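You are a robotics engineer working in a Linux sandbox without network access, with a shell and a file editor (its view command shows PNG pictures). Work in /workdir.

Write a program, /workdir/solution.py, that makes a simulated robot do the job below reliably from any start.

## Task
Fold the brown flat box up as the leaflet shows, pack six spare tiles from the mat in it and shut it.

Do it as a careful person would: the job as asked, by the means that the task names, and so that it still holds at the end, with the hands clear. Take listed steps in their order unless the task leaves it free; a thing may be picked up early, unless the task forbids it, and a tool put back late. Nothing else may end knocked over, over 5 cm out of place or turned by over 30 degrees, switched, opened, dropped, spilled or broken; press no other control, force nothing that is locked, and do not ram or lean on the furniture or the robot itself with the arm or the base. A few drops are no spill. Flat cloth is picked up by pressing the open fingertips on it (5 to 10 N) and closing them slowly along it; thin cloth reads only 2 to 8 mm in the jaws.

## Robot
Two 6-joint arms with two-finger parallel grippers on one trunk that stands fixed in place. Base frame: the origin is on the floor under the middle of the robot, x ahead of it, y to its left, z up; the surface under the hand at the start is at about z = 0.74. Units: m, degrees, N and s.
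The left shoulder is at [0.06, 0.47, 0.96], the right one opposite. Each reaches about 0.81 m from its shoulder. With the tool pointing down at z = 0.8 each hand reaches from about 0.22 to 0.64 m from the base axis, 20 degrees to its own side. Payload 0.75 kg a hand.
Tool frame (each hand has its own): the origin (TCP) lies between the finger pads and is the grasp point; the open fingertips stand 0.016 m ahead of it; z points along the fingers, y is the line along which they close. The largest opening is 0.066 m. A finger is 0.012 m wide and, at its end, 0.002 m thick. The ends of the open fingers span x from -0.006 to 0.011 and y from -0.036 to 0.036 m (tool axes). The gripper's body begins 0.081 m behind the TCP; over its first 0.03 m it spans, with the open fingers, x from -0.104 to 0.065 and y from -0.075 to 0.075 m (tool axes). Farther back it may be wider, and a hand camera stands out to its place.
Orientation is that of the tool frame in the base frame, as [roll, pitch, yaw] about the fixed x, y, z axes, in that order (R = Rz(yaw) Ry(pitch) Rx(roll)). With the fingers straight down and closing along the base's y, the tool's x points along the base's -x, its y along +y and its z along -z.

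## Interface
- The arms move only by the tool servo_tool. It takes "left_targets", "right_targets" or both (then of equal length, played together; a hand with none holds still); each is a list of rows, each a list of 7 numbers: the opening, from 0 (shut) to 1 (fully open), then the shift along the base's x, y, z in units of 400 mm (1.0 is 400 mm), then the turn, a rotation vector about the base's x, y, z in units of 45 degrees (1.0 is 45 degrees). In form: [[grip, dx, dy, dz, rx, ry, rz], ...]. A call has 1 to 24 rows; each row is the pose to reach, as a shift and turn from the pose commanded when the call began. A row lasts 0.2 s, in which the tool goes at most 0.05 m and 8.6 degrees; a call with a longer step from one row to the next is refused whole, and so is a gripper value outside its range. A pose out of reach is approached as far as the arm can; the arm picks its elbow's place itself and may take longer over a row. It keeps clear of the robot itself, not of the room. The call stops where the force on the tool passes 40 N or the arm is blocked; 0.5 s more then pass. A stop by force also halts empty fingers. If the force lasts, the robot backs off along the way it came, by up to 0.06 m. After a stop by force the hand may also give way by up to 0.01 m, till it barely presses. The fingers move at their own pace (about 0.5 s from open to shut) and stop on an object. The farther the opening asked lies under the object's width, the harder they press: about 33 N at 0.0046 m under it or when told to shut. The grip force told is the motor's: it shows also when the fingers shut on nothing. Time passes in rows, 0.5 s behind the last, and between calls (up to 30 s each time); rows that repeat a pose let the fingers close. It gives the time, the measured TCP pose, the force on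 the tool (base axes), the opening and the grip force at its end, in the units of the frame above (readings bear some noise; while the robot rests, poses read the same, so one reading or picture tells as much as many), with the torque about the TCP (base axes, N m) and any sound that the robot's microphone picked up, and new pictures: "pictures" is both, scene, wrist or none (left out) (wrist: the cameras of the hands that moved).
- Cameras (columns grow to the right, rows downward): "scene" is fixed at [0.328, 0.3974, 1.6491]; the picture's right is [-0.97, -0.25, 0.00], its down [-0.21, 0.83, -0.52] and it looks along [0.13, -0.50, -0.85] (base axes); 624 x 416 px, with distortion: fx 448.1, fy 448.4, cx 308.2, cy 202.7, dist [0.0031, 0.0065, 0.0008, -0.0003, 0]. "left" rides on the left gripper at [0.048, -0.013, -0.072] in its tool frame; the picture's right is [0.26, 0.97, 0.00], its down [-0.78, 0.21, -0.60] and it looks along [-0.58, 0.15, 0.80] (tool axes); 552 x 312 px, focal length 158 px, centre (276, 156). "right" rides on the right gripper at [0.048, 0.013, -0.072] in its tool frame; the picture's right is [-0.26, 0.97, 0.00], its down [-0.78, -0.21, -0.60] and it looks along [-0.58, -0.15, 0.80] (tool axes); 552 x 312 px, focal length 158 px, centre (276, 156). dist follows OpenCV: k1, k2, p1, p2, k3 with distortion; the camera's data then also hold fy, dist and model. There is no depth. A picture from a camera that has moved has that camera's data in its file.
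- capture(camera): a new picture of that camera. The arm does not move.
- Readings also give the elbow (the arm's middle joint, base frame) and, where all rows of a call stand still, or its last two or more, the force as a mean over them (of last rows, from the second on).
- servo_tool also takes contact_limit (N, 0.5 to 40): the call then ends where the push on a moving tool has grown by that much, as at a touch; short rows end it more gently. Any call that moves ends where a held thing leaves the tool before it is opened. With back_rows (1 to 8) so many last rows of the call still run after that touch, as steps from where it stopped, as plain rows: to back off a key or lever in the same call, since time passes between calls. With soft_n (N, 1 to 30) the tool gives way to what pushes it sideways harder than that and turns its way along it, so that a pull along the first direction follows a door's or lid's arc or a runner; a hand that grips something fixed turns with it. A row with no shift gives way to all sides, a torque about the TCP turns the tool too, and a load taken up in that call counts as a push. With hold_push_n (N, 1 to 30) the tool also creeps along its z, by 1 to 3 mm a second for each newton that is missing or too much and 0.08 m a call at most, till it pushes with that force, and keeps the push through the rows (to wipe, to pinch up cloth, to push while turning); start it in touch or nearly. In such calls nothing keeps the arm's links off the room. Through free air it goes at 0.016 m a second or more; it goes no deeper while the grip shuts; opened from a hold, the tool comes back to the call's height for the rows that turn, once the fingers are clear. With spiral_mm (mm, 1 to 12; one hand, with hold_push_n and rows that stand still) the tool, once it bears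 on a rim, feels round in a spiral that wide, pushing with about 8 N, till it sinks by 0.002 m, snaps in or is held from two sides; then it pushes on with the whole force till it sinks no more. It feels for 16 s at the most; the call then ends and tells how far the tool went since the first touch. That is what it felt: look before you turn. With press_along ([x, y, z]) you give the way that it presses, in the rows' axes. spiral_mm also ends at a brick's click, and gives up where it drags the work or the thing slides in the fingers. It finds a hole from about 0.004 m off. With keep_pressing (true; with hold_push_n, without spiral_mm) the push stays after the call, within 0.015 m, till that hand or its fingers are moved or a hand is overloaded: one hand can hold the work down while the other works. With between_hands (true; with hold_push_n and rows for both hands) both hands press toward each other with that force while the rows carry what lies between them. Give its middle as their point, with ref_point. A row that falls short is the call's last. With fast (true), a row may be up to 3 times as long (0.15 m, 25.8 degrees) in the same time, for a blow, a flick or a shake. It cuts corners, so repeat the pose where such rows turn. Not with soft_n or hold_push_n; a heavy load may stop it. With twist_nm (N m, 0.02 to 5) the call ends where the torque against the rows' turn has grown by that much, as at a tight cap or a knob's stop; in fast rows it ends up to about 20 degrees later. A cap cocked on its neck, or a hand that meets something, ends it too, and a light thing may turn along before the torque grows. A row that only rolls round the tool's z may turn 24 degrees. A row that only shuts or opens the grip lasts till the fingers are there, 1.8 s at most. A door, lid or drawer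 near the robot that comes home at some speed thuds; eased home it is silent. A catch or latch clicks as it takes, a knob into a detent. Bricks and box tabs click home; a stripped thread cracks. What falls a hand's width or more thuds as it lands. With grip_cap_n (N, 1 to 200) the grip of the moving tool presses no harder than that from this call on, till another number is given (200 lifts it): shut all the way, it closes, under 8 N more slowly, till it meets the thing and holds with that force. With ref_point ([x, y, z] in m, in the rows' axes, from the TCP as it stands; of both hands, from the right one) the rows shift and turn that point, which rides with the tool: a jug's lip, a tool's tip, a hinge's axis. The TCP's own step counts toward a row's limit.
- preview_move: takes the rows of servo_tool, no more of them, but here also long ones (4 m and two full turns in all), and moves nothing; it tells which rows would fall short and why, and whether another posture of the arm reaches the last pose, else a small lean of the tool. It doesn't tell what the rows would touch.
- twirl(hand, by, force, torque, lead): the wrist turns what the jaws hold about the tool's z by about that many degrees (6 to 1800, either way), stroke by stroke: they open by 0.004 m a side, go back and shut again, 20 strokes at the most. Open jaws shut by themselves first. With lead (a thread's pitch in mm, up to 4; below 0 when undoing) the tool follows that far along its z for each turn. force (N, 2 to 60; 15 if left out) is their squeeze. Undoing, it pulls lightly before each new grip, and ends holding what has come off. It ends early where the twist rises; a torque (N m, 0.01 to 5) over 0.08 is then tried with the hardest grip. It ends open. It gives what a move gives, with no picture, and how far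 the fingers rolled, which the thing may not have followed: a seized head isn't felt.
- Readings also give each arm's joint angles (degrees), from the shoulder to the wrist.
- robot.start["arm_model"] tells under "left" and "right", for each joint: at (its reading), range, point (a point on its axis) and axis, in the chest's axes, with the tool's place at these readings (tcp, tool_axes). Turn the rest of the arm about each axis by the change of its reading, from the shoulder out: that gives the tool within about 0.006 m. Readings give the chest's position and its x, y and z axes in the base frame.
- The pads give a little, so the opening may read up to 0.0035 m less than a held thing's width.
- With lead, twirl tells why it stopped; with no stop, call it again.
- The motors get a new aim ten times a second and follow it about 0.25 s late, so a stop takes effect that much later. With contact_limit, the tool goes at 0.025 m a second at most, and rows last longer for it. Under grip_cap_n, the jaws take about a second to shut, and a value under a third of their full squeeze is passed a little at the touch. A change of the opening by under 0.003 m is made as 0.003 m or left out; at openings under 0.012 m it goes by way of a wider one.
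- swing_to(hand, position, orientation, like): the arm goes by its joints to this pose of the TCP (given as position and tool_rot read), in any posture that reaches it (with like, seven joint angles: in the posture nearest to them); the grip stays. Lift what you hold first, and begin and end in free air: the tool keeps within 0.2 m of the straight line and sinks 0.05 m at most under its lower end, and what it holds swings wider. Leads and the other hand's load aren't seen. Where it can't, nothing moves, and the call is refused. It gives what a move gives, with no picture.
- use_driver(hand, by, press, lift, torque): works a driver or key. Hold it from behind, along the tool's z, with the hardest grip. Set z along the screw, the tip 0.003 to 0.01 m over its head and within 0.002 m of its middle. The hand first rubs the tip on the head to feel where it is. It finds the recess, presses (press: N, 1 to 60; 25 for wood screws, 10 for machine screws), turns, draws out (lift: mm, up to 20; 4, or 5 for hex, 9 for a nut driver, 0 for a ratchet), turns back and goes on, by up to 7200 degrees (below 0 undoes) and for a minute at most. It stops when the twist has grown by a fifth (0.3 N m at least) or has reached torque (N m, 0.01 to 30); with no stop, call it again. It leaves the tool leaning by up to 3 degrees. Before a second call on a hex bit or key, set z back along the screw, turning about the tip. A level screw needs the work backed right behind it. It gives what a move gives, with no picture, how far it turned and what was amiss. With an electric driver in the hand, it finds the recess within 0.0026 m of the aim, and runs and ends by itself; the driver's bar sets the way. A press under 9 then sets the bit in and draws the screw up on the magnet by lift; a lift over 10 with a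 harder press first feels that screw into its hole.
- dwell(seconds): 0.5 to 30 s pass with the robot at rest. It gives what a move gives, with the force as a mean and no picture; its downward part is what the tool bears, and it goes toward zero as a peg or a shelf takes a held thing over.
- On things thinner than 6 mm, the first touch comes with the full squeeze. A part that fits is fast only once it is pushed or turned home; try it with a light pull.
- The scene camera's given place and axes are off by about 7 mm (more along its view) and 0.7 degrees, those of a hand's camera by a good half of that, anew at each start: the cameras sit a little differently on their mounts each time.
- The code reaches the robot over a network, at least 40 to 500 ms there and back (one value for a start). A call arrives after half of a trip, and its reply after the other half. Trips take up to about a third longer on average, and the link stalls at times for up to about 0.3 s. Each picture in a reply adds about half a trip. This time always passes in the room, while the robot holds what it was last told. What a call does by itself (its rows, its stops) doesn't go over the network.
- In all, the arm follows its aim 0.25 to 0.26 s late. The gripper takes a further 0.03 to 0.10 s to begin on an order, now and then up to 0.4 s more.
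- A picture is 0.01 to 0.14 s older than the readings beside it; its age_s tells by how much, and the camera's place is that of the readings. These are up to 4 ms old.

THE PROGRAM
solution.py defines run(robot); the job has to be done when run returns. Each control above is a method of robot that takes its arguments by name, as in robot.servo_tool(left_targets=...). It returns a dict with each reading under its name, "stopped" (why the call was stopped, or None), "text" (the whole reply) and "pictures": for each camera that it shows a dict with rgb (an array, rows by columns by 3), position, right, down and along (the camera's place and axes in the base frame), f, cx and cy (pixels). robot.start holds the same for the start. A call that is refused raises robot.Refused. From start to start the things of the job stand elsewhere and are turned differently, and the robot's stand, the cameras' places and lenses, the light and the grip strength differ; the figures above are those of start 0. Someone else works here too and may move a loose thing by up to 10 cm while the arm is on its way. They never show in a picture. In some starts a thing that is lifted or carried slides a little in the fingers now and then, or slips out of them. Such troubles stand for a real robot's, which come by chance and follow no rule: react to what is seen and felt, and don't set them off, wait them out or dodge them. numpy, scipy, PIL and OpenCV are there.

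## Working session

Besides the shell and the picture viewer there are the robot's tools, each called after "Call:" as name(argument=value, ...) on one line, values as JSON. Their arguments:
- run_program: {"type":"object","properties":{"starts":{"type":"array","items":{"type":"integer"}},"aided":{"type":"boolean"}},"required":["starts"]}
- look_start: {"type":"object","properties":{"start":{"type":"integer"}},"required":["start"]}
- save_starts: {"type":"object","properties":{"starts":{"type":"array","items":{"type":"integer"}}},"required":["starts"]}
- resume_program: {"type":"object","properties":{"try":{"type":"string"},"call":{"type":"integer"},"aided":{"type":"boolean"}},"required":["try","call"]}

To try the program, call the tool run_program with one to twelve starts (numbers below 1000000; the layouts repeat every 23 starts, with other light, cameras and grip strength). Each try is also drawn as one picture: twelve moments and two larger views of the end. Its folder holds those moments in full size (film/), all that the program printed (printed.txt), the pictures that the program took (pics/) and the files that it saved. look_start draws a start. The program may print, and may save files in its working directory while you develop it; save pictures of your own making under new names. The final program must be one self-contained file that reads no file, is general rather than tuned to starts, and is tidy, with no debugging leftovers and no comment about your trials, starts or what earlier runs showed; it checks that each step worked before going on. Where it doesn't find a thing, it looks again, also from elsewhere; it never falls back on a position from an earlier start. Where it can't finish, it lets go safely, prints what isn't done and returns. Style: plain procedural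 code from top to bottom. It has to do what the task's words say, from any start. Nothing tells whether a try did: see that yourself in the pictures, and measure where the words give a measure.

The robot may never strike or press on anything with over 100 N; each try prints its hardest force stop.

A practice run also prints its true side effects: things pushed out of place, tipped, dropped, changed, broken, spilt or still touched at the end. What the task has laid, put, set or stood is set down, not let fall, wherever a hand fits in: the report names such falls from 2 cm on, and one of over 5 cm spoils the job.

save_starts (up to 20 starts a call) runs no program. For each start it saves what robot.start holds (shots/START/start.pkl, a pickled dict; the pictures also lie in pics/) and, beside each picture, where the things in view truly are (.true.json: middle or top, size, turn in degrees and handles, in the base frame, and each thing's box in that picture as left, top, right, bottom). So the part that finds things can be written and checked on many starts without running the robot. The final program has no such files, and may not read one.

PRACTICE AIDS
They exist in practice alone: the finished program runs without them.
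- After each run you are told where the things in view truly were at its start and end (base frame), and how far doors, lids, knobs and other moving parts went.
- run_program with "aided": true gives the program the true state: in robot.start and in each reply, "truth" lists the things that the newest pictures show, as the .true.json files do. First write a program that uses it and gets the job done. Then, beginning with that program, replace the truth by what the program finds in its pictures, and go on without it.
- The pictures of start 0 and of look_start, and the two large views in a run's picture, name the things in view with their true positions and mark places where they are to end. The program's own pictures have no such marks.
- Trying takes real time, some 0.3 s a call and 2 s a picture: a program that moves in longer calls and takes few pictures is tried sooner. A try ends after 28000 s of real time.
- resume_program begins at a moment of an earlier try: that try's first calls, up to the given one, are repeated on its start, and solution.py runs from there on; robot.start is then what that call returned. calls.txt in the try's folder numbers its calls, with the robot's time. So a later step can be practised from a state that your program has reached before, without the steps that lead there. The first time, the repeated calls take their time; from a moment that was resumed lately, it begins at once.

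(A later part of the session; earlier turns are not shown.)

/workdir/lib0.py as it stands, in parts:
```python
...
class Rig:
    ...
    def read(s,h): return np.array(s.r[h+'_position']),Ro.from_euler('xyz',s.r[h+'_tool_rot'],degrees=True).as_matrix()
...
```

```bash
cd /workdir; cat src/d_tiles.py
```

```text
# ---------------------------------------------------------------- tiles
TILE = (45.0, 18.0)
MAT_TOP = 8.0
# A tile that stands on edge or leans looks about this narrow from above, and is gripped as if it lay this high.
NARROW, UPSET = 25.0, 19.0
# Places in the box: x, y, and whether the fingers close along the box's x there.
SLOTS = [(54, 40, 1), (-54, 40, 1), (0, 42, 0), (56, -18, 0), (0, -18, 0), (-56, -18, 0)]
PACK_WORK = (390, -215, 214)
LOOKOUTS = [('left', 320, 10), ('left', 370, 260), ('left', 500, 190), ('left', 400, 40), ('left', 290, 180), ('right', 400, -120), ('right', 520, -260), ('right', 290, -240)]


def tile_kernel(width, yaw, step):
    """A filter for a red rectangle with nothing red around it."""
    axis = np.arange(-int(40 / step), int(40 / step) + 1) * step
    X, Y = np.meshgrid(axis, axis, indexing='ij')
    c, s = np.cos(np.radians(yaw)), np.sin(np.radians(yaw))
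    out = np.maximum(np.abs(c * X + s * Y) - width / 2, np.abs(c * Y - s * X) - TILE[0] / 2)
    inside, ring = np.clip(-out / 2, 0, 1) * (0.3 + np.exp(out / 5)), np.clip(out / 2, 0, 1) * np.clip((6 - out) / 2, 0, 1)
    return (inside / inside.sum() - 0.6 * ring / ring.sum()).astype(np.float32)


def find_tiles(rig, camera, picture, middle, reach, step=1.5):
    """The tiles in a square of the table, as (x, y, yaw, height of what they lie on or UPSET)."""
    image, eye, found = redness(picture), camera_pose(rig, camera)[:3, 3], []
    xs, ys = (c + np.arange(-reach - 40, reach + 40, step) for c in middle[:2])
    for level in (MAT_TOP, THICK / 2):
        top, foot = (from_above(rig, camera, picture, image, xs, ys, level + z) for z in (TILE[1], 0))
        red = [np.where(v[..., 1] > 0.5, np.clip((v[..., 0] - 0.08) / 0.2, 0, 1), 0.4) for v in (top, foot)]
        solid = np.minimum(*red).astype(np.float32)
        green = cv2.blur((foot[..., 0] * foot[..., 1] < -0.13).astype(np.float32), (int(80 / step),) * 2)
        yaws = np.arange(0, 90, 5.0)
        flat = np.array([cv2.filter2D(solid, -1, tile_kernel(TILE[0], yaw, step)) for yaw in yaws])
        upset = np.array([0.9 * cv2.filter2D(solid, -1, tile_kernel(NARROW, 2 * yaw, step)) for yaw in yaws])
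        best = cv2.GaussianBlur(np.maximum(flat, upset).max(0), (0, 0), 0.7)
        while best.max() > 0.5:
            i, j = np.unravel_index(best.argmax(), best.shape)
            best[np.hypot(*np.meshgrid(xs - xs[i], ys - ys[j], indexing='ij')) < 41] = 0
            lies_flat = flat[:, i, j].max() > upset[:, i, j].max()
            scores, share, height = (flat, 4, level) if lies_flat else (upset, 2, UPSET)
            yaw = np.degrees(np.angle(np.exp(20 * scores[:, i, j] + 4j * np.radians(yaws)).sum())) / share
            if (green[i, j] > 0.12) == (level == MAT_TOP) and all(apart((xs[i], ys[j]), tile) > 30 for tile in found):
                nearer = (height == UPSET) * (eye[:2] - (xs[i], ys[j])) * 13 / (eye[2] - TABLE - 32)
                found.append(np.array([*(xs[i], ys[j]) + nearer, yaw, height]))
                DEBUG.append((round(float(flat[:, i, j].max()), 2), round(float(upset[:, i, j].max()), 2)))  #dev
    return found


def tile_frame(tile, quarter=0):
    return frame([tile[0], tile[1], TABLE + tile[3]], turn([0, 0, tile[2] + 90 * quarter]))


def slot_place(rig, slot):
    return np.array([*apply(box_pose(rig), [*slot[:2], 0])[:2], rig.state[SLOT['box'][5]], THICK])


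def in_slot(rig, tile, slot):
    """Whether a tile lies flat and square in this place, or is near a place that was filled before."""
    spot = slot_place(rig, slot)
    if slot in rig.packed:
        return apart(tile, spot) < 22
    return apart(tile, spot) < 12 and abs((tile[2] - spot[2] + 45) % 90 - 45) < 15 and tile[3] != UPSET


def loose(rig, tile):
    return not any(in_slot(rig, tile, slot) for slot in rig.packed)


def misses(rig, tile):
    """How often a hand has reached in vain for a tile at this spot."""
    return sum(apart(tile, spot) < 25 for spot in rig.missed)


def loose_tiles(rig, hand, spot, reach):
    """Looks around a spot with the hand's camera. Returns the tiles that are not packed, the nearest first."""
    found = find_tiles(rig, hand, look(rig, hand), spot, reach, 1 if reach < 150 else 2)
    rig.tiles = [tile for tile in found if tile[0] < LEAFLET_X and tile[1] > -480]
    return sorted((tile for tile in rig.tiles if loose(rig, tile)), key=lambda tile: apart(tile, spot))


def look_out(rig, hand, x, y):
    park(rig, HANDS[hand == 'left'])
    travel(rig, hand, frame([x, y, 1000], DOWN), FULL_GAP)


def search_tile(rig):
    """Looks over the table from one place after another. Returns a tile outside the box, or None."""
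    for hand, x, y in LOOKOUTS:
        look_out(rig, hand, x, y)
        for tile in loose_tiles(rig, hand, rig.ferry, 440):
            if not inside(rig, tile) and misses(rig, tile) < 2:
                return tile
    return None


def ferry_spot(rig):
    """A bare spot of the table in front of the box that both hands reach."""
    look_out(rig, *LOOKOUTS[0])
    picture, xs, ys = look(rig, 'left'), np.arange(240, 480, 4.0), np.arange(-200, 100, 4.0)
    top = from_above(rig, 'left', picture, redness(picture), xs, ys, 0)
    bare = (np.abs(top[..., 0] * top[..., 1]) < 0.15).astype(np.uint8)
    room = 4 * np.minimum(cv2.distanceTransform(bare, cv2.DIST_L2, 5), 99)
    X, Y = np.meshgrid(xs, ys, indexing='ij')
    ahead = -74 - apply(np.linalg.inv(box_pose(rig)), np.dstack([X, Y, X]))[..., 1]
    best = np.argmax(np.minimum(np.minimum(room, ahead - 15), 55) - 0.1 * np.hypot(X - 360, Y + 40))
    return np.array([X.flat[best], Y.flat[best], rig.state[SLOT['box'][5]], 0])


def finger_room(rig, tile, quarter):
    """How far from other tiles and from the box's walls the fingers stay beside a tile, up to what is plenty."""
    tips = apply(tile_frame(tile, quarter), [(x, y, 0) for x in (-7, 7) for y in (-26, 26)])
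    rooms = [np.abs(apply(np.linalg.inv(tile_frame(other)), tips)[:, :2]).max(1).min() - TILE[0] / 2
             for other in rig.tiles if apart(other, tile) > 30]
    walls = np.abs((np.abs(apply(np.linalg.inv(box_pose(rig)), tips)[:, :2]) - (101, 71)).max(1)).min() - 15
    return min(14, walls, *rooms)


def in_box(rig, tile):
    return apply(np.linalg.inv(box_pose(rig)), [*tile[:2], TABLE])[:2]


def inside(rig, tile):
    return (np.abs(in_box(rig, tile)) < (101, 70)).all()


def off_walls(rig, tile):
    """The spot nearest to a tile at which a finger clears the front wall and the sides."""
    x, y = in_box(rig, tile)
    if inside(rig, tile):
        x, y = np.clip(x, -85, 85), max(y, -49)
    elif abs(x) < 101 and y < 0:
        y = min(y, -90)
    elif abs(y) < 74:
        x = np.sign(x) * max(abs(x), 118)
    return np.r_[apply(box_pose(rig), [x, y, 0])[:2], tile[2:]]


def tile_grip(spot, quarter, pitch, z):
    return moved(tile_frame(spot, quarter) @ tool_pose([0, 0, 6], turn([0, pitch, 0]) @ [0, 0, -1], [0, 1, 0]), [0, 0, z])


def plan_carry(rig, hand, tile, goal, quarters):
    """The hand's poses on the tile and at the goal. An upset tile is taken by its length and tipped over on the bare spot."""
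    rooms, tip = {a: finger_room(rig, tile, a) for a in range(4)}, 0
    if tile[3] == UPSET:
        tile, goal = off_walls(rig, tile), np.r_[rig.ferry[:3], UPSET]
        rooms, quarters, tip = {0: 9, 2: 9}, range(4), -34
    for pitch in (0, 14, -14, 28, -28):
        plans = [(tile_grip(tile, a, pitch, 0), tile_grip(goal, b, pitch + tip, 0)) for a in rooms for b in quarters if rooms[a] > max(rooms.values()) - 4]
        path = lambda plan: [moved(T, [0, 0, 60]) for T in plan]
        plan = easiest(rig, hand, [plan for plan in plans if np.linalg.norm(difference(*plan)[3:]) < 150], path)
        if strain(rig.arms[hand], path(plan)) < 0.6:
            break
    return *plan, np.clip(52 + max(rooms.values()), 54, FULL_GAP)


def carry_tile(rig, hand, tile, goal, quarters):
    """Takes a tile and sets it down at goal, turned by one of these quarter turns. Returns whether it got there."""
    arm, above = rig.arms[hand], lambda T, z: moved(T, [0, 0, z])
    pick, lay, gap = plan_carry(rig, hand, tile, goal, quarters)
    rig.missed.append(tile)
    for _ in range(4):
        travel(rig, hand, above(pick, 60), FULL_GAP)
        seen = next(iter(loose_tiles(rig, hand, tile, 130)), None)
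        if inside(rig, tile) and (seen is None or apart(seen, tile) > 25):
            break
        if seen is None:
            return False
        period = 180 if seen[3] == UPSET else 90
        seen[2] = tile[2] + (seen[2] - tile[2] + period / 2) % period - period / 2
        tile, before = seen, pick
        pick, lay, gap = plan_carry(rig, hand, tile, goal, quarters)
        if np.linalg.norm(difference(pick, before)) < 25:
            break
    place(rig, hand, above(pick, 25), gap)
    go(rig, hand, pick, pace=(8, 4))
    if fingertip(rig, hand)[2] < apply(pick, TIP)[2] + 8:
        go(rig, hand, aimed_pose(rig, hand), 0, rest=4, grip_cap_n=25)
    note(rig, hand, 'gripped'); print('   tile', tile)  #dev
    held = abs(arm.gap - TILE[0]) < 5
    if held:
        rig.missed.pop()
        rig.carrying, height = True, 68 if hand == 'right' else 36
        SABOTAGE(rig, hand, pick, lay)  #dev
        glide(rig, {hand: [(above(T, height), 0) for T in (pick, lay)]}, pace=(15, 6))
        place(rig, hand, above(lay, 24))
        rig.carrying = False
        go(rig, hand, above(lay, -2), pace=(7, 4), rest=1)
        note(rig, hand, 'lowered')  #dev
    go(rig, hand, aimed_pose(rig, hand), TILE[0] + 7, rest=3)
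    go(rig, hand, above(aimed_pose(rig, hand), 70), pace=(10, 4))
    return held and tile[3] != UPSET


def on_tile(spot, z, yaw):
    """The hand with its fingertips this far above a tile that lies flat in the box."""
    return tool_pose([*spot[:2], TABLE + THICK + TILE[1] + z], [0, 0, -1], turn([0, 0, yaw]) @ [0, 1, 0])


def hover(rig, tile):
    """Brings the right hand's shut fingertips over a tile in the box. Returns the hand's yaw."""
    yaw = easiest(rig, 'right', rig.state[SLOT['box'][5]] + np.arange(0, 360, 90), lambda yaw: [on_tile(tile, 0, yaw)])
    travel(rig, 'right', on_tile(tile, 50, yaw), 0)
    return yaw


def drag_tile(rig, tile, goal):
    """Presses the shut fingertips on a tile that lies flat in the box and slides it to goal."""
    yaw = hover(rig, tile)
    place(rig, 'right', on_tile(tile, 6, yaw))
    for spot in (tile, goal):
        go(rig, 'right', on_tile(spot, 0, yaw), pace=(4, 4), push={'right': ([0, 0, -6], TIP)}, rest=1)
    note(rig, 'right', 'slid')  #dev
    go(rig, 'right', on_tile(goal, 50, yaw), pace=(8, 4))


def layers(rig, slot):
    """Feels whether one tile or two lie in a place; from above they look alike."""
    spot = slot_place(rig, slot)
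    yaw = hover(rig, spot)
    place(rig, 'right', on_tile(spot, TILE[1] + 6, yaw))
    go(rig, 'right', on_tile(spot, 6, yaw), pace=(4, 4))
    height = fingertip(rig, 'right')[2] - TABLE - THICK
    note(rig, 'right', 'felt')  #dev
    go(rig, 'right', on_tile(spot, 50, yaw), pace=(8, 4))
    return 2 if height > 2 * TILE[1] - 5 else 1


def clears_lid(rig, tile):
    """Whether a tile in the box leaves room for the lid's wings and flap and for the back wall."""
    corners = apply(np.linalg.inv(box_pose(rig)) @ tile_frame(tile), TILE[0] / 2 * np.array([(1, 1, 0), (1, -1, 0), (-1, 1, 0), (-1, -1, 0)]))
    return (np.abs(corners[:, :2] - (0, 10)) < (90, 66)).all()


def check_tiles(rig):
    """Looks into the box from above and notes which of its places hold a tile. Returns the tiles that lie elsewhere in it."""
    x, y = box_pose(rig)[:2, 3]
    park(rig, 'left')
    travel(rig, 'right', frame([x - 12, y + 38, 965], DOWN), FULL_GAP)
    inspect(rig, 'right')
    rig.tiles = find_tiles(rig, 'right', look(rig, 'right'), (x, y), 110, 1)
    stowed = [tile for tile in rig.tiles if clears_lid(rig, tile)]
    rig.packed = [slot for slot in SLOTS if any(in_slot(rig, tile, slot) for tile in stowed)]
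    tilenote(rig)  #dev
    return [tile for tile in rig.tiles if inside(rig, tile) and (loose(rig, tile) or not clears_lid(rig, tile))]


def next_move(rig, strays):
    """A tile that lies astray in the box, or None if there is none, and the place to fill next. Upset tiles come first."""
    def cost(move):
        tile, spot = move[0], slot_place(rig, move[1])
        in_the_way = sum(apart(other, spot) < 46 for other in strays if other is not tile)
        return apart(tile, spot) + 200 * in_the_way - 900 * (tile[3] == UPSET)

    empty = [slot for slot in SLOTS if slot not in rig.packed]
    return min(((tile, slot) for tile in strays for slot in empty), key=cost, default=(None, empty[0]))


def better_slid(rig, tile):
    """A stray tile is gripped and slid by turns. It is slid first if the fingers have no room beside it."""
    cramped = max(finger_room(rig, tile, quarter) for quarter in (0, 1)) < 2
    return tile[3] != UPSET and cramped == rig.fixes % 2


def pack_tiles(rig):
    """The left hand brings each tile from the mat to where the right hand reaches it; the right hand lays it in the box."""
    rig.missed = []
    for count in range(20):
        if not count or apart(box_pose(rig)[:2, 3], PACK_WORK) > 30:
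            move_box(rig, PACK_WORK)
        strays = check_tiles(rig)
        if len(rig.packed) == len(SLOTS):
            return
        tile, slot = next_move(rig, strays)
        goal = slot_place(rig, slot)
        rig.fixes = rig.fixes + 1 if strays else 0
        if strays and better_slid(rig, tile):
            drag_tile(rig, tile, goal)
            continue
        rig.ferry = ferry_spot(rig)
        if not strays:
            tile = search_tile(rig)
        if tile is None:
            if sum(layers(rig, slot) for slot in rig.packed) == len(SLOTS):
                return
            raise Unfinished('only %d tiles are in the box, and no other is in sight' % len(rig.packed))
        if apart(tile, rig.arms['right'].points[1]) > 570:
            park(rig, 'right')
            if not carry_tile(rig, 'left', tile, rig.ferry, (1, 3)):
                continue
            tile = rig.ferry
        park(rig, 'left')
        carry_tile(rig, 'right', tile, goal, (slot[2], slot[2] + 2))
    raise Unfinished('only %d tiles are in the box' % len(rig.packed))
```

```bash
cd /workdir; cp -r src src_bak_105; python3 final.py final_v5.py; cp final_v5.py solution.py; python3 -c "import ast;ast.parse(open('solution.py').read())"; wc solution.py; grep -n "#dev\|DEBUG\|SABOTAGE\|note(\|look2\|open(" solution.py; python3 -m pyflakes solution.py 2>/dev/null
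```

```text
2123 lines
  2123  13630 101537 solution.py
```

Call:
run_program(starts=[244,245,246,247,248,249,250,251,252,253,254,257])

```text
start 244: the program ran to its end; ended at 2041 s after 1112 calls; force stops 2, the hardest at 40 N; side effects: none; picture: runs/106_start244/film.png
truly, at the start (base frame, m): brown flat box middle [0.416, -0.17, 0.741], turned -175.0 degrees; spare tile middle [0.389, 0.31, 0.757], turned 162.0 degrees; brown flat box inside top [0.416, -0.172, 0.743], turned -175.0 degrees; spare tile middle [0.434, 0.125, 0.757], turned 165.0 degrees; spare tile middle [0.352, 0.144, 0.757], turned 163.0 degrees; spare tile middle [0.453, 0.208, 0.757], turned 170.0 degrees; spare tile middle [0.371, 0.227, 0.757], turned 175.0 degrees; spare tile middle [0.471, 0.291, 0.757], turned 172.0 degrees; brown flat box wall top middle [0.405, -0.05, 0.741], turned to -0.0 degrees (shut 90.0, open 0.0); brown flat box front wall middle [0.407, -0.075, 0.741], turned to -0.0 degrees (shut 90.0, open 0.0); brown flat box inner wall middle [0.403, -0.026, 0.741], turned to 0.0 degrees (shut 90.0, open 0.0); brown flat box right front ear middle [0.285, -0.084, 0.741], turned to -0.0 degrees (shut 90.0, open 0.0); brown flat box right side middle [0.293, -0.181, 0.741], turned to 0.0 degrees (shut 90.0, open 0.0); brown flat box left front ear middle [0.53, -0.062, 0.741], turned to -0.0 degrees (shut 90.0, open 0.0); brown flat box left side middle [0.539, -0.159, 0.741], turned to 0.0 degrees (shut 90.0, open 0.0); brown flat box back wall middle [0.424, -0.266, 0.741], turned to -0.0 degrees (shut 90.0, open 0.0)
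truly, at the end (base frame, m): brown flat box inside top [0.35, -0.166, 0.743], turned -141.0 degrees; brown flat box right lid wing middle [0.275, -0.229, 0.765], turned to 87.5 degrees (shut 90.0, open 0.0); brown flat box right side middle [0.27, -0.229, 0.763], turned to 89.5 degrees (shut 90.0, open 0.0); mat middle [0.412, 0.217, 0.744], turned 168.0 degrees; brown flat box back wall middle [0.395, -0.222, 0.763], turned to 90.2 degrees (shut 90.0, open 0.0); brown flat box lid middle [0.352, -0.168, 0.781], turned to 92.6 degrees (shut 90.0, open 0.0); brown flat box wall top middle [0.304, -0.11, 0.784], turned to 92.1 degrees (shut 90.0, open 0.0); brown flat box lid flap middle [0.308, -0.115, 0.761], turned to 87.6 degrees (shut 90.0, open 0.0); brown flat box inner wall middle [0.306, -0.113, 0.763], turned to 86.9 degrees (shut 90.0, open 0.0); brown flat box front wall middle [0.301, -0.107, 0.763], turned to 89.3 degrees (shut 90.0, open 0.0); brown flat box left side middle [0.427, -0.1, 0.763], turned to 89.4 degrees (shut 90.0, open 0.0)
truly, parts that move: brown flat box wall top turns from 90 (shut) to 0 (open) degrees: -0 at the start, -0.1 to 108.9 on the way, 92.1 at the end; brown flat box front wall turns from 90 (shut) to 0 (open) degrees: -0 at the start, -1.5 to 89.9 on the way, 89.3 at the end; brown flat box inner wall turns from 90 (shut) to 0 (open) degrees: 0 at the start, -4.3 to 107.9 on the way, 86.9 at the end; brown flat box right front ear turns from 90 (shut) to 0 (open) degrees: -0 at the start, -15.8 to 158.3 on the way, 89.5 at the end; brown flat box right side turns from 90 (shut) to 0 (open) degrees: 0 at the start, 0 to 141.7 on the way, 89.5 at the end; brown flat box left front ear turns from 90 (shut) to 0 (open)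 degrees: -0 at the start, -7.3 to 152.9 on the way, 89.5 at the end; brown flat box left side turns from 90 (shut) to 0 (open) degrees: 0 at the start, 0 to 139.8 on the way, 89.4 at the end; brown flat box back wall turns from 90 (shut) to 0 (open) degrees: -0 at the start, -0.5 to 90.6 on the way, 90.2 at the end

start 245: the program ran to its end; ended at 1688 s after 1008 calls; force stops 0; side effects: none; picture: runs/106_start245/film.png
truly, at the start (base frame, m): brown flat box middle [0.339, -0.096, 0.741], turned -116.0 degrees; spare tile middle [0.462, 0.202, 0.757], turned 177.0 degrees; brown flat box inside top [0.34, -0.097, 0.743], turned -116.0 degrees; spare tile middle [0.371, 0.125, 0.757], turned 170.0 degrees; spare tile middle [0.469, 0.287, 0.757], turned 179.0 degrees; spare tile middle [0.454, 0.117, 0.757], turned 172.0 degrees; spare tile middle [0.386, 0.294, 0.757], turned 169.0 degrees; spare tile middle [0.378, 0.21, 0.757], turned -178.0 degrees; mat middle [0.42, 0.206, 0.744], turned 175.0 degrees; brown flat box front wall middle [0.253, -0.054, 0.741], turned to -0.0 degrees (shut 90.0, open 0.0); brown flat box left side middle [0.393, 0.015, 0.741], turned to 0.0 degrees (shut 90.0, open 0.0); brown flat box back wall middle [0.425, -0.138, 0.741], turned to -0.0 degrees (shut 90.0, open 0.0); brown flat box wall top middle [0.23, -0.043, 0.741], turned to -0.0 degrees (shut 90.0, open 0.0); brown flat box left front ear middle [0.305, 0.058, 0.741], turned to -0.0 degrees (shut 90.0, open 0.0); brown flat box inner wall middle [0.209, -0.032, 0.741], turned to -0.0 degrees (shut 90.0, open 0.0); brown flat box left back ear middle [0.478, -0.028, 0.741], turned to 0.0 degrees (shut 90.0, open 0.0)
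truly, at the end (base frame, m): brown flat box inside top [0.345, -0.174, 0.743], turned -141.0 degrees; brown flat box right lid wing middle [0.27, -0.237, 0.765], turned to 87.5 degrees (shut 90.0, open 0.0); brown flat box right side middle [0.265, -0.237, 0.763], turned to 89.4 degrees (shut 90.0, open 0.0); mat middle [0.42, 0.206, 0.744], turned 175.0 degrees; brown flat box back wall middle [0.39, -0.23, 0.763], turned to 90.5 degrees (shut 90.0, open 0.0); brown flat box lid middle [0.346, -0.176, 0.781], turned to 92.3 degrees (shut 90.0, open 0.0); brown flat box wall top middle [0.298, -0.118, 0.784], turned to 91.0 degrees (shut 90.0, open 0.0); brown flat box lid flap middle [0.303, -0.123, 0.761], turned to 88.0 degrees (shut 90.0, open 0.0); brown flat box inner wall middle [0.301, -0.121, 0.763], turned to 88.0 degrees (shut 90.0, open 0.0); brown flat box front wall middle [0.296, -0.115, 0.763], turned to 89.3 degrees (shut 90.0, open 0.0); brown flat box left lid wing middle [0.421, -0.113, 0.765], turned to 87.4 degrees (shut 90.0, open 0.0); brown flat box left side middle [0.422, -0.108, 0.763], turned to 89.4 degrees (shut 90.0, open 0.0); orange work t-shirt middle [0.562, -0.719, 0.784], its own corners (two of the hem, then the upper outer ends) [[0.57, -0.812, 0.743], [0.544, -0.708, 0.742], [0.691, -0.799, 0.752], [0.503, -0.787, 0.741]], the middle of its top edge [0.594, -0.608, 0.745], 12% lying open
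truly, parts that move: brown flat box front wall turns from 90 (shut) to 0 (open) degrees: -0 at the start, -1.7 to 89.9 on the way, 89.3 at the end; brown flat box left side turns from 90 (shut) to 0 (open) degrees: 0 at the start, 0 to 141.6 on the way, 89.4 at the end; brown flat box back wall turns from 90 (shut) to 0 (open) degrees: -0 at the start, -0.5 to 90.6 on the way, 90.5 at the end; brown flat box wall top turns from 90 (shut) to 0 (open) degrees: -0 at the start, -0.2 to 108.4 on the way, 91 at the end; brown flat box left front ear turns from 90 (shut) to 0 (open) degrees: -0 at the start, -11 to 156.3 on the way, 89.5 at the end; brown flat box inner wall turns from 90 (shut) to 0 (open) degrees: -0 at the start, -4.8 to 107.7 on the way, 88 at the end; brown flat box left back ear turns from 90 (shut) to 0 (open) degrees: 0 at the start, -11.3 to 154.5 on the way, 89.9 at the end; brown flat box right back ear turns from 90 (shut) to 0 (open) degrees: 0 at the start, -16.7 to 158.1 on the way, 89.9 at the end

start 246: the program ran to its end; ended at 1710 s after 979 calls; force stops 1, the hardest at 40 N; side effects: none; picture: runs/106_start246/film.png
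truly, at the start (base frame, m): brown flat box middle [0.344, -0.164, 0.741], turned -86.0 degrees; spare tile middle [0.39, 0.254, 0.757], turned 122.0 degrees; brown flat box inside top [0.345, -0.164, 0.743], turned -86.0 degrees; spare tile middle [0.349, 0.142, 0.757], turned 112.0 degrees; spare tile middle [0.426, 0.178, 0.757], turned 117.0 degrees; spare tile middle [0.313, 0.217, 0.757], turned 110.0 degrees; spare tile middle [0.467, 0.29, 0.757], turned 109.0 degrees; spare tile middle [0.503, 0.214, 0.757], turned 119.0 degrees; brown flat box left side middle [0.335, -0.041, 0.741], turned to 0.0 degrees (shut 90.0, open 0.0); brown flat box left back ear middle [0.43, -0.035, 0.741], turned to 0.0 degrees (shut 90.0, open 0.0); brown flat box left front ear middle [0.238, -0.048, 0.741], turned to -0.0 degrees (shut 90.0, open 0.0); brown flat box back wall middle [0.439, -0.158, 0.741], turned to -0.0 degrees (shut 90.0, open 0.0); brown flat box front wall middle [0.248, -0.171, 0.741], turned to -0.0 degrees (shut 90.0, open 0.0); brown flat box left lid wing middle [0.525, -0.038, 0.741], turned to 0.0 degrees (shut 90.0, open 0.0); brown flat box wall top middle [0.223, -0.172, 0.741], turned to -0.0 degrees (shut 90.0, open 0.0); brown flat box inner wall middle [0.199, -0.174, 0.741], turned to 0.0 degrees (shut 90.0, open 0.0)
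truly, at the end (base frame, m): brown flat box inside top [0.352, -0.172, 0.743], turned -140.0 degrees; brown flat box right lid wing middle [0.278, -0.235, 0.765], turned to 87.5 degrees (shut 90.0, open 0.0); brown flat box right side middle [0.273, -0.236, 0.763], turned to 89.4 degrees (shut 90.0, open 0.0); mat middle [0.408, 0.216, 0.744], turned 115.0 degrees; brown flat box back wall middle [0.399, -0.227, 0.763], turned to 90.2 degrees (shut 90.0, open 0.0); brown flat box lid middle [0.354, -0.174, 0.781], turned to 92.6 degrees (shut 90.0, open 0.0); brown flat box wall top middle [0.306, -0.116, 0.784], turned to 91.6 degrees (shut 90.0, open 0.0); brown flat box lid flap middle [0.31, -0.121, 0.761], turned to 87.7 degrees (shut 90.0, open 0.0); brown flat box inner wall middle [0.308, -0.119, 0.763], turned to 87.4 degrees (shut 90.0, open 0.0); brown flat box front wall middle [0.303, -0.113, 0.763], turned to 89.3 degrees (shut 90.0, open 0.0); brown flat box left side middle [0.429, -0.105, 0.763], turned to 89.4 degrees (shut 90.0, open 0.0); orange work t-shirt middle [0.512, -0.719, 0.784], its own corners (two of the hem, then the upper outer ends) [[0.52, -0.812, 0.743], [0.494, -0.708, 0.742], [0.641, -0.799, 0.752], [0.453, -0.787, 0.741]], the middle of its top edge [0.544, -0.608, 0.745], 12% lying open
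truly, parts that move: brown flat box left side turns from 90 (shut) to 0 (open) degrees: 0 at the start, 0 to 138.3 on the way, 89.4 at the end; brown flat box left back ear turns from 90 (shut) to 0 (open) degrees: 0 at the start, -7.2 to 156 on the way, 90 at the end; brown flat box left front ear turns from 90 (shut) to 0 (open) degrees: -0 at the start, -7.2 to 159.8 on the way, 89.5 at the end; brown flat box back wall turns from 90 (shut) to 0 (open) degrees: -0 at the start, -0.6 to 90.6 on the way, 90.2 at the end; brown flat box front wall turns from 90 (shut) to 0 (open) degrees: -0 at the start, -3.8 to 91.5 on the way, 89.3 at the end; brown flat box left lid wing turns from 90 (shut) to 0 (open) degrees: 0 at the start, 0 to 110.8 on the way, 87.4 at the end; brown flat box wall top turns from 90 (shut) to 0 (open) degrees: -0 at the start, -0.3 to 109.7 on the way, 91.6 at the end; brown flat box inner wall turns from 90 (shut) to 0 (open) degrees: 0 at the start, -3.5 to 106.2 on the way, 87.4 at the end

start 247: the program ran to its end; ended at 1864 s after 1051 calls; force stops 0; side effects: none; picture: runs/106_start247/film.png
truly, at the start (base frame, m): brown flat box middle [0.373, -0.13, 0.741], turned -95.0 degrees; spare tile middle [0.373, 0.157, 0.757], turned 130.0 degrees; brown flat box inside top [0.375, -0.131, 0.743], turned -95.0 degrees; spare tile middle [0.493, 0.158, 0.757], turned 137.0 degrees; spare tile middle [0.553, 0.219, 0.757], turned 139.0 degrees; spare tile middle [0.433, 0.098, 0.757], turned 132.0 degrees; spare tile middle [0.433, 0.217, 0.757], turned 142.0 degrees; spare tile middle [0.493, 0.278, 0.757], turned 129.0 degrees; brown flat box left side middle [0.383, -0.008, 0.741], turned to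 0.0 degrees (shut 90.0, open 0.0); brown flat box front wall middle [0.277, -0.122, 0.741], turned to -0.0 degrees (shut 90.0, open 0.0); brown flat box left front ear middle [0.286, 0.0, 0.741], turned to -0.0 degrees (shut 90.0, open 0.0); brown flat box wall top middle [0.253, -0.12, 0.741], turned to -0.0 degrees (shut 90.0, open 0.0); brown flat box inner wall middle [0.228, -0.118, 0.741], turned to 0.0 degrees (shut 90.0, open 0.0); brown flat box back wall middle [0.468, -0.138, 0.741], turned to -0.0 degrees (shut 90.0, open 0.0); brown flat box left back ear middle [0.478, -0.016, 0.741], turned to 0.0 degrees (shut 90.0, open 0.0); brown flat box right side middle [0.363, -0.253, 0.741], turned to 0.0 degrees (shut 90.0, open 0.0)
truly, at the end (base frame, m): brown flat box inside top [0.355, -0.17, 0.743], turned -140.0 degrees; brown flat box right lid wing middle [0.281, -0.233, 0.765], turned to 87.5 degrees (shut 90.0, open 0.0); brown flat box right side middle [0.276, -0.234, 0.763], turned to 89.4 degrees (shut 90.0, open 0.0); brown flat box back wall middle [0.401, -0.226, 0.763], turned to 90.3 degrees (shut 90.0, open 0.0); mat middle [0.463, 0.188, 0.744], turned 135.0 degrees; brown flat box lid middle [0.357, -0.172, 0.781], turned to 92.5 degrees (shut 90.0, open 0.0); brown flat box wall top middle [0.309, -0.114, 0.784], turned to 92.1 degrees (shut 90.0, open 0.0); brown flat box lid flap middle [0.313, -0.12, 0.761], turned to 87.8 degrees (shut 90.0, open 0.0); brown flat box inner wall middle [0.311, -0.117, 0.763], turned to 86.9 degrees (shut 90.0, open 0.0); brown flat box front wall middle [0.306, -0.112, 0.763], turned to 89.3 degrees (shut 90.0, open 0.0); brown flat box left side middle [0.432, -0.104, 0.763], turned to 89.4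 degrees (shut 90.0, open 0.0); orange work t-shirt middle [0.562, -0.719, 0.784], its own corners (two of the hem, then the upper outer ends) [[0.57, -0.812, 0.743], [0.544, -0.708, 0.742], [0.691, -0.799, 0.752], [0.503, -0.787, 0.741]], the middle of its top edge [0.594, -0.608, 0.745], 12% lying open
truly, parts that move: brown flat box left side turns from 90 (shut) to 0 (open) degrees: 0 at the start, 0 to 139.8 on the way, 89.4 at the end; brown flat box front wall turns from 90 (shut) to 0 (open) degrees: -0 at the start, -1.3 to 91.7 on the way, 89.3 at the end; brown flat box left front ear turns from 90 (shut) to 0 (open) degrees: -0 at the start, -11 to 155.8 on the way, 89.5 at the end; brown flat box wall top turns from 90 (shut) to 0 (open) degrees: -0 at the start, -0.2 to 108.1 on the way, 92.1 at the end; brown flat box inner wall turns from 90 (shut) to 0 (open) degrees: 0 at the start, -5 to 106.8 on the way, 86.9 at the end; brown flat box back wall turns from 90 (shut) to 0 (open) degrees: -0 at the start, -0.2 to 90.6 on the way, 90.3 at the end; brown flat box left back ear turns from 90 (shut) to 0 (open) degrees: 0 at the start, -11 to 156.5 on the way, 89.7 at the end; brown flat box right side turns from 90 (shut) to 0 (open) degrees: 0 at the start, 0 to 142.2 on the way, 89.4 at the end

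start 248: the program ran to its end; ended at 1969 s after 1106 calls; force stops 0; side effects: none; picture: runs/106_start248/film.png
truly, at the start (base frame, m): brown flat box middle [0.379, -0.143, 0.741], turned -95.0 degrees; spare tile middle [0.334, 0.159, 0.757], turned 7.0 degrees; brown flat box inside top [0.381, -0.144, 0.743], turned -95.0 degrees; spare tile middle [0.409, 0.333, 0.757], turned -2.0 degrees; spare tile middle [0.413, 0.248, 0.757], turned 10.0 degrees; spare tile middle [0.418, 0.163, 0.757], turned -3.0 degrees; spare tile middle [0.33, 0.244, 0.757], turned 5.0 degrees; spare tile middle [0.325, 0.329, 0.757], turned 0.0 degrees; brown flat box left side middle [0.391, -0.021, 0.741], turned to 0.0 degrees (shut 90.0, open 0.0); brown flat box left front ear middle [0.293, -0.012, 0.741], turned to -0.0 degrees (shut 90.0, open 0.0); brown flat box left back ear middle [0.485, -0.03, 0.741], turned to 0.0 degrees (shut 90.0, open 0.0); brown flat box front wall middle [0.284, -0.134, 0.741], turned to -0.0 degrees (shut 90.0, open 0.0); brown flat box wall top middle [0.259, -0.132, 0.741], turned to -0.0 degrees (shut 90.0, open 0.0); brown flat box inner wall middle [0.235, -0.129, 0.741], turned to 0.0 degrees (shut 90.0, open 0.0); brown flat box back wall middle [0.474, -0.153, 0.741], turned to -0.0 degrees (shut 90.0, open 0.0); brown flat box left lid wing middle [0.578, -0.049, 0.741], turned to 0.0 degrees (shut 90.0, open 0.0)
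truly, at the end (base frame, m): brown flat box inside top [0.354, -0.162, 0.743], turned -144.0 degrees; mat middle [0.372, 0.246, 0.744], turned 3.0 degrees; brown flat box right lid wing middle [0.276, -0.221, 0.765], turned to 87.5 degrees (shut 90.0, open 0.0); brown flat box right side middle [0.271, -0.221, 0.763], turned to 89.4 degrees (shut 90.0, open 0.0); brown flat box back wall middle [0.397, -0.221, 0.763], turned to 89.5 degrees (shut 90.0, open 0.0); brown flat box lid middle [0.356, -0.165, 0.781], turned to 93.3 degrees (shut 90.0, open 0.0); brown flat box wall top middle [0.311, -0.104, 0.784], turned to 91.4 degrees (shut 90.0, open 0.0); brown flat box lid flap middle [0.315, -0.11, 0.761], turned to 86.8 degrees (shut 90.0, open 0.0); brown flat box inner wall middle [0.313, -0.107, 0.763], turned to 87.6 degrees (shut 90.0, open 0.0); brown flat box front wall middle [0.309, -0.101, 0.763], turned to 89.3 degrees (shut 90.0, open 0.0); brown flat box left side middle [0.435, -0.101, 0.763], turned to 89.6 degrees (shut 90.0, open 0.0); orange work t-shirt middle [0.562, -0.718, 0.784], its own corners (two of the hem, then the upper outer ends) [[0.57, -0.812, 0.743], [0.544, -0.708, 0.742], [0.691, -0.799, 0.752], [0.503, -0.787, 0.741]], the middle of its top edge [0.594, -0.608, 0.745], 12% lying open
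truly, parts that move: brown flat box left side turns from 90 (shut) to 0 (open) degrees: 0 at the start, 0 to 138.9 on the way, 89.6 at the end; brown flat box left front ear turns from 90 (shut) to 0 (open) degrees: -0 at the start, -5.8 to 156.1 on the way, 89.5 at the end; brown flat box left back ear turns from 90 (shut) to 0 (open) degrees: 0 at the start, -6 to 156.8 on the way, 90 at the end; brown flat box front wall turns from 90 (shut) to 0 (open) degrees: -0 at the start, -1.5 to 89.9 on the way, 89.3 at the end; brown flat box wall top turns from 90 (shut) to 0 (open) degrees: -0 at the start, -0.2 to 106.7 on the way, 91.4 at the end; brown flat box inner wall turns from 90 (shut) to 0 (open) degrees: 0 at the start, -4 to 108.3 on the way, 87.6 at the end; brown flat box back wall turns from 90 (shut) to 0 (open) degrees: -0 at the start, -0.5 to 90.6 on the way, 89.5 at the end; brown flat box left lid wing turns from 90 (shut) to 0 (open) degrees: 0 at the start, 0 to 132.3 on the way, 87.5 at the end

start 249: the program ran to its end; ended at 1723 s after 1067 calls; force stops 0; side effects: none; picture: runs/106_start249/film.png
truly, at the start (base frame, m): brown flat box middle [0.405, -0.042, 0.741], turned -161.0 degrees; spare tile middle [0.489, 0.224, 0.757], turned 106.0 degrees; brown flat box inside top [0.406, -0.043, 0.743], turned -161.0 degrees; spare tile middle [0.322, 0.188, 0.757], turned 99.0 degrees; spare tile middle [0.405, 0.206, 0.757], turned 104.0 degrees; spare tile middle [0.305, 0.27, 0.757], turned 97.0 degrees; spare tile middle [0.388, 0.288, 0.757], turned 109.0 degrees; spare tile middle [0.471, 0.306, 0.757], turned 96.0 degrees; brown flat box right front ear middle [0.257, 0.011, 0.741], turned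 to -0.0 degrees (shut 90.0, open 0.0); brown flat box right side middle [0.289, -0.082, 0.741], turned to 0.0 degrees (shut 90.0, open 0.0); brown flat box front wall middle [0.374, 0.049, 0.741], turned to -0.0 degrees (shut 90.0, open 0.0); brown flat box wall top middle [0.366, 0.073, 0.741], turned to -0.0 degrees (shut 90.0, open 0.0); brown flat box inner wall middle [0.358, 0.096, 0.741], turned to 0.0 degrees (shut 90.0, open 0.0); mat middle [0.397, 0.247, 0.744], turned 102.0 degrees; brown flat box right back ear middle [0.32, -0.171, 0.741], turned to 0.0 degrees (shut 90.0, open 0.0); brown flat box back wall middle [0.436, -0.132, 0.741], turned to -0.0 degrees (shut 90.0, open 0.0)
truly, at the end (base frame, m): brown flat box inside top [0.352, -0.165, 0.743], turned -142.0 degrees; brown flat box right lid wing middle [0.277, -0.227, 0.765], turned to 87.4 degrees (shut 90.0, open 0.0); brown flat box right side middle [0.272, -0.227, 0.763], turned to 89.4 degrees (shut 90.0, open 0.0); mat middle [0.397, 0.247, 0.744], turned 102.0 degrees; brown flat box back wall middle [0.397, -0.222, 0.763], turned to 90.1 degrees (shut 90.0, open 0.0); brown flat box lid middle [0.354, -0.167, 0.781], turned to 92.7 degrees (shut 90.0, open 0.0); brown flat box wall top middle [0.307, -0.108, 0.784], turned to 91.8 degrees (shut 90.0, open 0.0); brown flat box lid flap middle [0.312, -0.114, 0.761], turned to 87.5 degrees (shut 90.0, open 0.0); brown flat box inner wall middle [0.31, -0.111, 0.763], turned to 87.3 degrees (shut 90.0, open 0.0); orange work t-shirt middle [0.512, -0.617, 0.782], its own corners (two of the hem, then the upper outer ends) [[0.52, -0.712, 0.743], [0.494, -0.608, 0.742], [0.643, -0.697, 0.752], [0.453, -0.687, 0.741]], the middle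 of its top edge [0.544, -0.508, 0.745], 12% lying open; brown flat box front wall middle [0.305, -0.105, 0.763], turned to 89.3 degrees (shut 90.0, open 0.0); brown flat box left side middle [0.431, -0.1, 0.763], turned to 89.4 degrees (shut 90.0, open 0.0)
truly, parts that move: brown flat box right front ear turns from 90 (shut) to 0 (open) degrees: -0 at the start, -13 to 157.4 on the way, 89.5 at the end; brown flat box right side turns from 90 (shut) to 0 (open) degrees: 0 at the start, 0 to 141.1 on the way, 89.4 at the end; brown flat box front wall turns from 90 (shut) to 0 (open) degrees: -0 at the start, -6.7 to 89.8 on the way, 89.3 at the end; brown flat box wall top turns from 90 (shut) to 0 (open) degrees: -0 at the start, -0.2 to 112.3 on the way, 91.8 at the end; brown flat box inner wall turns from 90 (shut) to 0 (open) degrees: 0 at the start, -4.3 to 107.3 on the way, 87.3 at the end; brown flat box right back ear turns from 90 (shut) to 0 (open) degrees: 0 at the start, -13 to 158.3 on the way, 89.6 at the end; brown flat box back wall turns from 90 (shut) to 0 (open) degrees: -0 at the start, -0.5 to 90.6 on the way, 90.1 at the end; brown flat box left front ear turns from 90 (shut) to 0 (open) degrees: -0 at the start, -8.7 to 155.7 on the way, 89.5 at the end

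start 250: the program ran to its end; ended at 1589 s after 928 calls; force stops 0; side effects: none; picture: runs/106_start250/film.png
truly, at the start (base frame, m): brown flat box middle [0.332, -0.088, 0.741], turned 176.0 degrees; spare tile middle [0.38, 0.284, 0.757], turned 119.0 degrees; brown flat box inside top [0.331, -0.09, 0.743], turned 176.0 degrees; spare tile middle [0.333, 0.174, 0.757], turned 109.0 degrees; spare tile middle [0.459, 0.316, 0.757], turned 106.0 degrees; spare tile middle [0.412, 0.206, 0.757], turned 114.0 degrees; spare tile middle [0.302, 0.252, 0.757], turned 107.0 degrees; spare tile middle [0.491, 0.238, 0.757], turned 116.0 degrees; mat middle [0.396, 0.245, 0.744], turned 112.0 degrees; brown flat box front wall middle [0.338, 0.007, 0.741], turned to -0.0 degrees (shut 90.0, open 0.0); brown flat box wall top middle [0.339, 0.032, 0.741], turned to -0.0 degrees (shut 90.0, open 0.0); brown flat box right front ear middle [0.215, 0.017, 0.741], turned to -0.0 degrees (shut 90.0, open 0.0); brown flat box right side middle [0.209, -0.08, 0.741], turned to 0.0 degrees (shut 90.0, open 0.0); brown flat box inner wall middle [0.341, 0.057, 0.741], turned to 0.0 degrees (shut 90.0, open 0.0); brown flat box back wall middle [0.325, -0.184, 0.741], turned to -0.0 degrees (shut 90.0, open 0.0); brown flat box right back ear middle [0.203, -0.175, 0.741], turned to 0.0 degrees (shut 90.0, open 0.0)
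truly, at the end (base frame, m): brown flat box inside top [0.35, -0.175, 0.743], turned -143.0 degrees; brown flat box right lid wing middle [0.273, -0.236, 0.765], turned to 87.4 degrees (shut 90.0, open 0.0); brown flat box right side middle [0.268, -0.235, 0.763], turned to 89.5 degrees (shut 90.0, open 0.0); mat middle [0.396, 0.245, 0.744], turned 112.0 degrees; brown flat box back wall middle [0.394, -0.233, 0.763], turned to 88.9 degrees (shut 90.0, open 0.0); brown flat box lid middle [0.352, -0.178, 0.781], turned to 93.8 degrees (shut 90.0, open 0.0); brown flat box wall top middle [0.305, -0.117, 0.784], turned to 92.8 degrees (shut 90.0, open 0.0); brown flat box lid flap middle [0.31, -0.123, 0.761], turned to 86.1 degrees (shut 90.0, open 0.0); brown flat box inner wall middle [0.308, -0.12, 0.763], turned to 86.3 degrees (shut 90.0, open 0.0); brown flat box front wall middle [0.303, -0.114, 0.763], turned to 89.3 degrees (shut 90.0, open 0.0); brown flat box left lid wing middle [0.428, -0.117, 0.765], turned to 87.4 degrees (shut 90.0, open 0.0); brown flat box left side middle [0.429, -0.112, 0.763], turned to 89.5 degrees (shut 90.0, open 0.0); orange work t-shirt middle [0.512, -0.667, 0.782], its own corners (two of the hem, then the upper outer ends) [[0.52, -0.762, 0.743], [0.494, -0.658, 0.742], [0.642, -0.747, 0.752], [0.453, -0.737, 0.741]], the middle of its top edge [0.544, -0.558, 0.745], 12% lying open
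truly, parts that move: brown flat box front wall turns from 90 (shut) to 0 (open) degrees: -0 at the start, -7 to 92 on the way, 89.3 at the end; brown flat box wall top turns from 90 (shut) to 0 (open) degrees: -0 at the start, -0.2 to 102.9 on the way, 92.8 at the end; brown flat box right front ear turns from 90 (shut) to 0 (open) degrees: -0 at the start, -16.4 to 158.1 on the way, 89.5 at the end; brown flat box right side turns from 90 (shut) to 0 (open) degrees: 0 at the start, 0 to 142 on the way, 89.5 at the end; brown flat box inner wall turns from 90 (shut) to 0 (open) degrees: 0 at the start, -5 to 110 on the way, 86.3 at the end; brown flat box back wall turns from 90 (shut) to 0 (open) degrees: -0 at the start, -0.4 to 90.6 on the way, 88.9 at the end; brown flat box right back ear turns from 90 (shut) to 0 (open) degrees: 0 at the start, -16.4 to 158.9 on the way, 89.5 at the end; brown flat box lid turns from 90 (shut) to 0 (open) degrees: 0 at the start, 0 to 93.8 on the way, 93.8 at the end

start 251: the program ran to its end; ended at 1780 s after 952 calls; force stops 0; side effects: none; picture: runs/106_start251/film.png
truly, at the start (base frame, m): brown flat box middle [0.443, -0.14, 0.741], turned 166.0 degrees; spare tile middle [0.372, 0.229, 0.757], turned 79.0 degrees; brown flat box inside top [0.443, -0.141, 0.743], turned 166.0 degrees; spare tile middle [0.541, 0.212, 0.757], turned 78.0 degrees; spare tile middle [0.363, 0.146, 0.757], turned 81.0 degrees; spare tile middle [0.448, 0.137, 0.757], turned 86.0 degrees; spare tile middle [0.532, 0.128, 0.757], turned 88.0 degrees; spare tile middle [0.456, 0.221, 0.757], turned 91.0 degrees; brown flat box right side middle [0.324, -0.11, 0.741], turned to 0.0 degrees (shut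 90.0, open 0.0); brown flat box right front ear middle [0.347, -0.015, 0.741], turned to -0.0 degrees (shut 90.0, open 0.0); brown flat box right back ear middle [0.301, -0.202, 0.741], turned to 0.0 degrees (shut 90.0, open 0.0); brown flat box front wall middle [0.466, -0.047, 0.741], turned to -0.0 degrees (shut 90.0, open 0.0); brown flat box wall top middle [0.472, -0.023, 0.741], turned to -0.0 degrees (shut 90.0, open 0.0); brown flat box inner wall middle [0.478, 0.001, 0.741], turned to 0.0 degrees (shut 90.0, open 0.0); brown flat box back wall middle [0.42, -0.233, 0.741], turned to -0.0 degrees (shut 90.0, open 0.0); mat middle [0.452, 0.179, 0.744], turned 84.0 degrees
truly, at the end (base frame, m): brown flat box inside top [0.346, -0.169, 0.743], turned -143.0 degrees; brown flat box right lid wing middle [0.269, -0.229, 0.765], turned to 87.5 degrees (shut 90.0, open 0.0); brown flat box right side middle [0.263, -0.229, 0.763], turned to 89.4 degrees (shut 90.0, open 0.0); brown flat box back wall middle [0.389, -0.228, 0.763], turned to 89.2 degrees (shut 90.0, open 0.0); mat middle [0.452, 0.179, 0.744], turned 84.0 degrees; brown flat box lid middle [0.348, -0.173, 0.781], turned to 93.5 degrees (shut 90.0, open 0.0); brown flat box wall top middle [0.303, -0.111, 0.784], turned to 92.8 degrees (shut 90.0, open 0.0); brown flat box lid flap middle [0.307, -0.117, 0.761], turned to 86.5 degrees (shut 90.0, open 0.0); brown flat box inner wall middle [0.305, -0.114, 0.763], turned to 86.3 degrees (shut 90.0, open 0.0); brown flat box front wall middle [0.301, -0.108, 0.763], turned to 89.3 degrees (shut 90.0, open 0.0); brown flat box left side middle [0.427, -0.108, 0.763], turned to 89.5 degrees (shut 90.0, open 0.0); orange work t-shirt middle [0.562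, -0.718, 0.784], its own corners (two of the hem, then the upper outer ends) [[0.57, -0.812, 0.743], [0.544, -0.708, 0.742], [0.691, -0.799, 0.752], [0.503, -0.787, 0.741]], the middle of its top edge [0.594, -0.608, 0.745], 12% lying open
truly, parts that move: brown flat box right side turns from 90 (shut) to 0 (open) degrees: 0 at the start, 0 to 141.5 on the way, 89.4 at the end; brown flat box right front ear turns from 90 (shut) to 0 (open) degrees: -0 at the start, -14.2 to 158.1 on the way, 89.5 at the end; brown flat box right back ear turns from 90 (shut) to 0 (open) degrees: 0 at the start, -14.1 to 157.9 on the way, 89.5 at the end; brown flat box front wall turns from 90 (shut) to 0 (open) degrees: -0 at the start, -2.4 to 89.8 on the way, 89.3 at the end; brown flat box wall top turns from 90 (shut) to 0 (open) degrees: -0 at the start, -0.1 to 108.9 on the way, 92.8 at the end; brown flat box inner wall turns from 90 (shut) to 0 (open) degrees: 0 at the start, -4.1 to 107.6 on the way, 86.3 at the end; brown flat box back wall turns from 90 (shut) to 0 (open) degrees: -0 at the start, -0.5 to 90.6 on the way, 89.2 at the end; brown flat box lid turns from 90 (shut) to 0 (open) degrees: 0 at the start, 0 to 93.5 on the way, 93.5 at the end

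start 252: the program ran to its end; ended at 1986 s after 1035 calls; force stops 0; side effects: none; picture: runs/106_start252/film.png
truly, at the start (base frame, m): brown flat box middle [0.404, -0.144, 0.741], turned 140.0 degrees; spare tile middle [0.467, 0.195, 0.757], turned 9.0 degrees; brown flat box inside top [0.403, -0.145, 0.743], turned 140.0 degrees; spare tile middle [0.385, 0.107, 0.757], turned 6.0 degrees; spare tile middle [0.469, 0.11, 0.757], turned -4.0 degrees; spare tile middle [0.38, 0.277, 0.757], turned -1.0 degrees; spare tile middle [0.383, 0.192, 0.757], turned 4.0 degrees; spare tile middle [0.464, 0.279, 0.757], turned -3.0 degrees; brown flat box right side middle [0.311, -0.064, 0.741], turned to 0.0 degrees (shut 90.0, open 0.0); brown flat box right back ear middle [0.249, -0.136, 0.741], turned to 0.0 degrees (shut 90.0, open 0.0); brown flat box right front ear middle [0.374, 0.011, 0.741], turned to -0.0 degrees (shut 90.0, open 0.0); brown flat box back wall middle [0.342, -0.217, 0.741], turned to -0.0 degrees (shut 90.0, open 0.0); brown flat box front wall middle [0.467, -0.071, 0.741], turned to -0.0 degrees (shut 90.0, open 0.0); brown flat box wall top middle [0.483, -0.052, 0.741], turned to -0.0 degrees (shut 90.0, open 0.0); brown flat box inner wall middle [0.498, -0.033, 0.741], turned to 0.0 degrees (shut 90.0, open 0.0); brown flat box right lid wing middle [0.196, -0.214, 0.741], turned to 0.0 degrees (shut 90.0, open 0.0)
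truly, at the end (base frame, m): brown flat box inside top [0.346, -0.166, 0.743], turned -141.0 degrees; brown flat box right lid wing middle [0.271, -0.229, 0.765], turned to 87.4 degrees (shut 90.0, open 0.0); brown flat box right side middle [0.266, -0.229, 0.763], turned to 89.5 degrees (shut 90.0, open 0.0); brown flat box back wall middle [0.391, -0.223, 0.763], turned to 89.8 degrees (shut 90.0, open 0.0); mat middle [0.425, 0.193, 0.744], turned 2.0 degrees; brown flat box lid middle [0.348, -0.169, 0.781], turned to 93.0 degrees (shut 90.0, open 0.0); brown flat box wall top middle [0.3, -0.11, 0.784], turned to 92.8 degrees (shut 90.0, open 0.0); brown flat box lid flap middle [0.304, -0.116, 0.761], turned to 87.1 degrees (shut 90.0, open 0.0); brown flat box inner wall middle [0.302, -0.113, 0.763], turned to 86.3 degrees (shut 90.0, open 0.0); brown flat box front wall middle [0.298, -0.108, 0.763], turned to 89.3 degrees (shut 90.0, open 0.0); brown flat box left lid wing middle [0.422, -0.106, 0.765], turned to 87.4 degrees (shut 90.0, open 0.0); brown flat box left side middle [0.423, -0.101, 0.763], turned to 89.4 degrees (shut 90.0, open 0.0); orange work t-shirt middle [0.562, -0.719, 0.784], its own corners (two of the hem, then the upper outer ends) [[0.57, -0.812, 0.743], [0.544, -0.708, 0.742], [0.691, -0.799, 0.752], [0.503, -0.787, 0.741]], the middle of its top edge [0.594, -0.608, 0.745], 12% lying open
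truly, parts that move: brown flat box right side turns from 90 (shut) to 0 (open) degrees: 0 at the start, 0 to 139.7 on the way, 89.5 at the end; brown flat box right back ear turns from 90 (shut) to 0 (open) degrees: 0 at the start, -10.9 to 157.9 on the way, 89.5 at the end; brown flat box right front ear turns from 90 (shut) to 0 (open) degrees: -0 at the start, -10.9 to 160 on the way, 89.5 at the end; brown flat box back wall turns from 90 (shut) to 0 (open) degrees: -0 at the start, -0.6 to 90.6 on the way, 89.8 at the end; brown flat box front wall turns from 90 (shut) to 0 (open) degrees: -0 at the start, -0.4 to 89.9 on the way, 89.3 at the end; brown flat box wall top turns from 90 (shut) to 0 (open) degrees: -0 at the start, -0.2 to 110.3 on the way, 92.8 at the end; brown flat box inner wall turns from 90 (shut) to 0 (open) degrees: 0 at the start, -5.1 to 107.8 on the way, 86.3 at the end; brown flat box right lid wing turns from 90 (shut) to 0 (open) degrees: 0 at the start, 0 to 115.5 on the way, 87.4 at the end

start 253: the program ran to its end; ended at 1971 s after 1046 calls; force stops 0; side effects: none; picture: runs/106_start253/film.png
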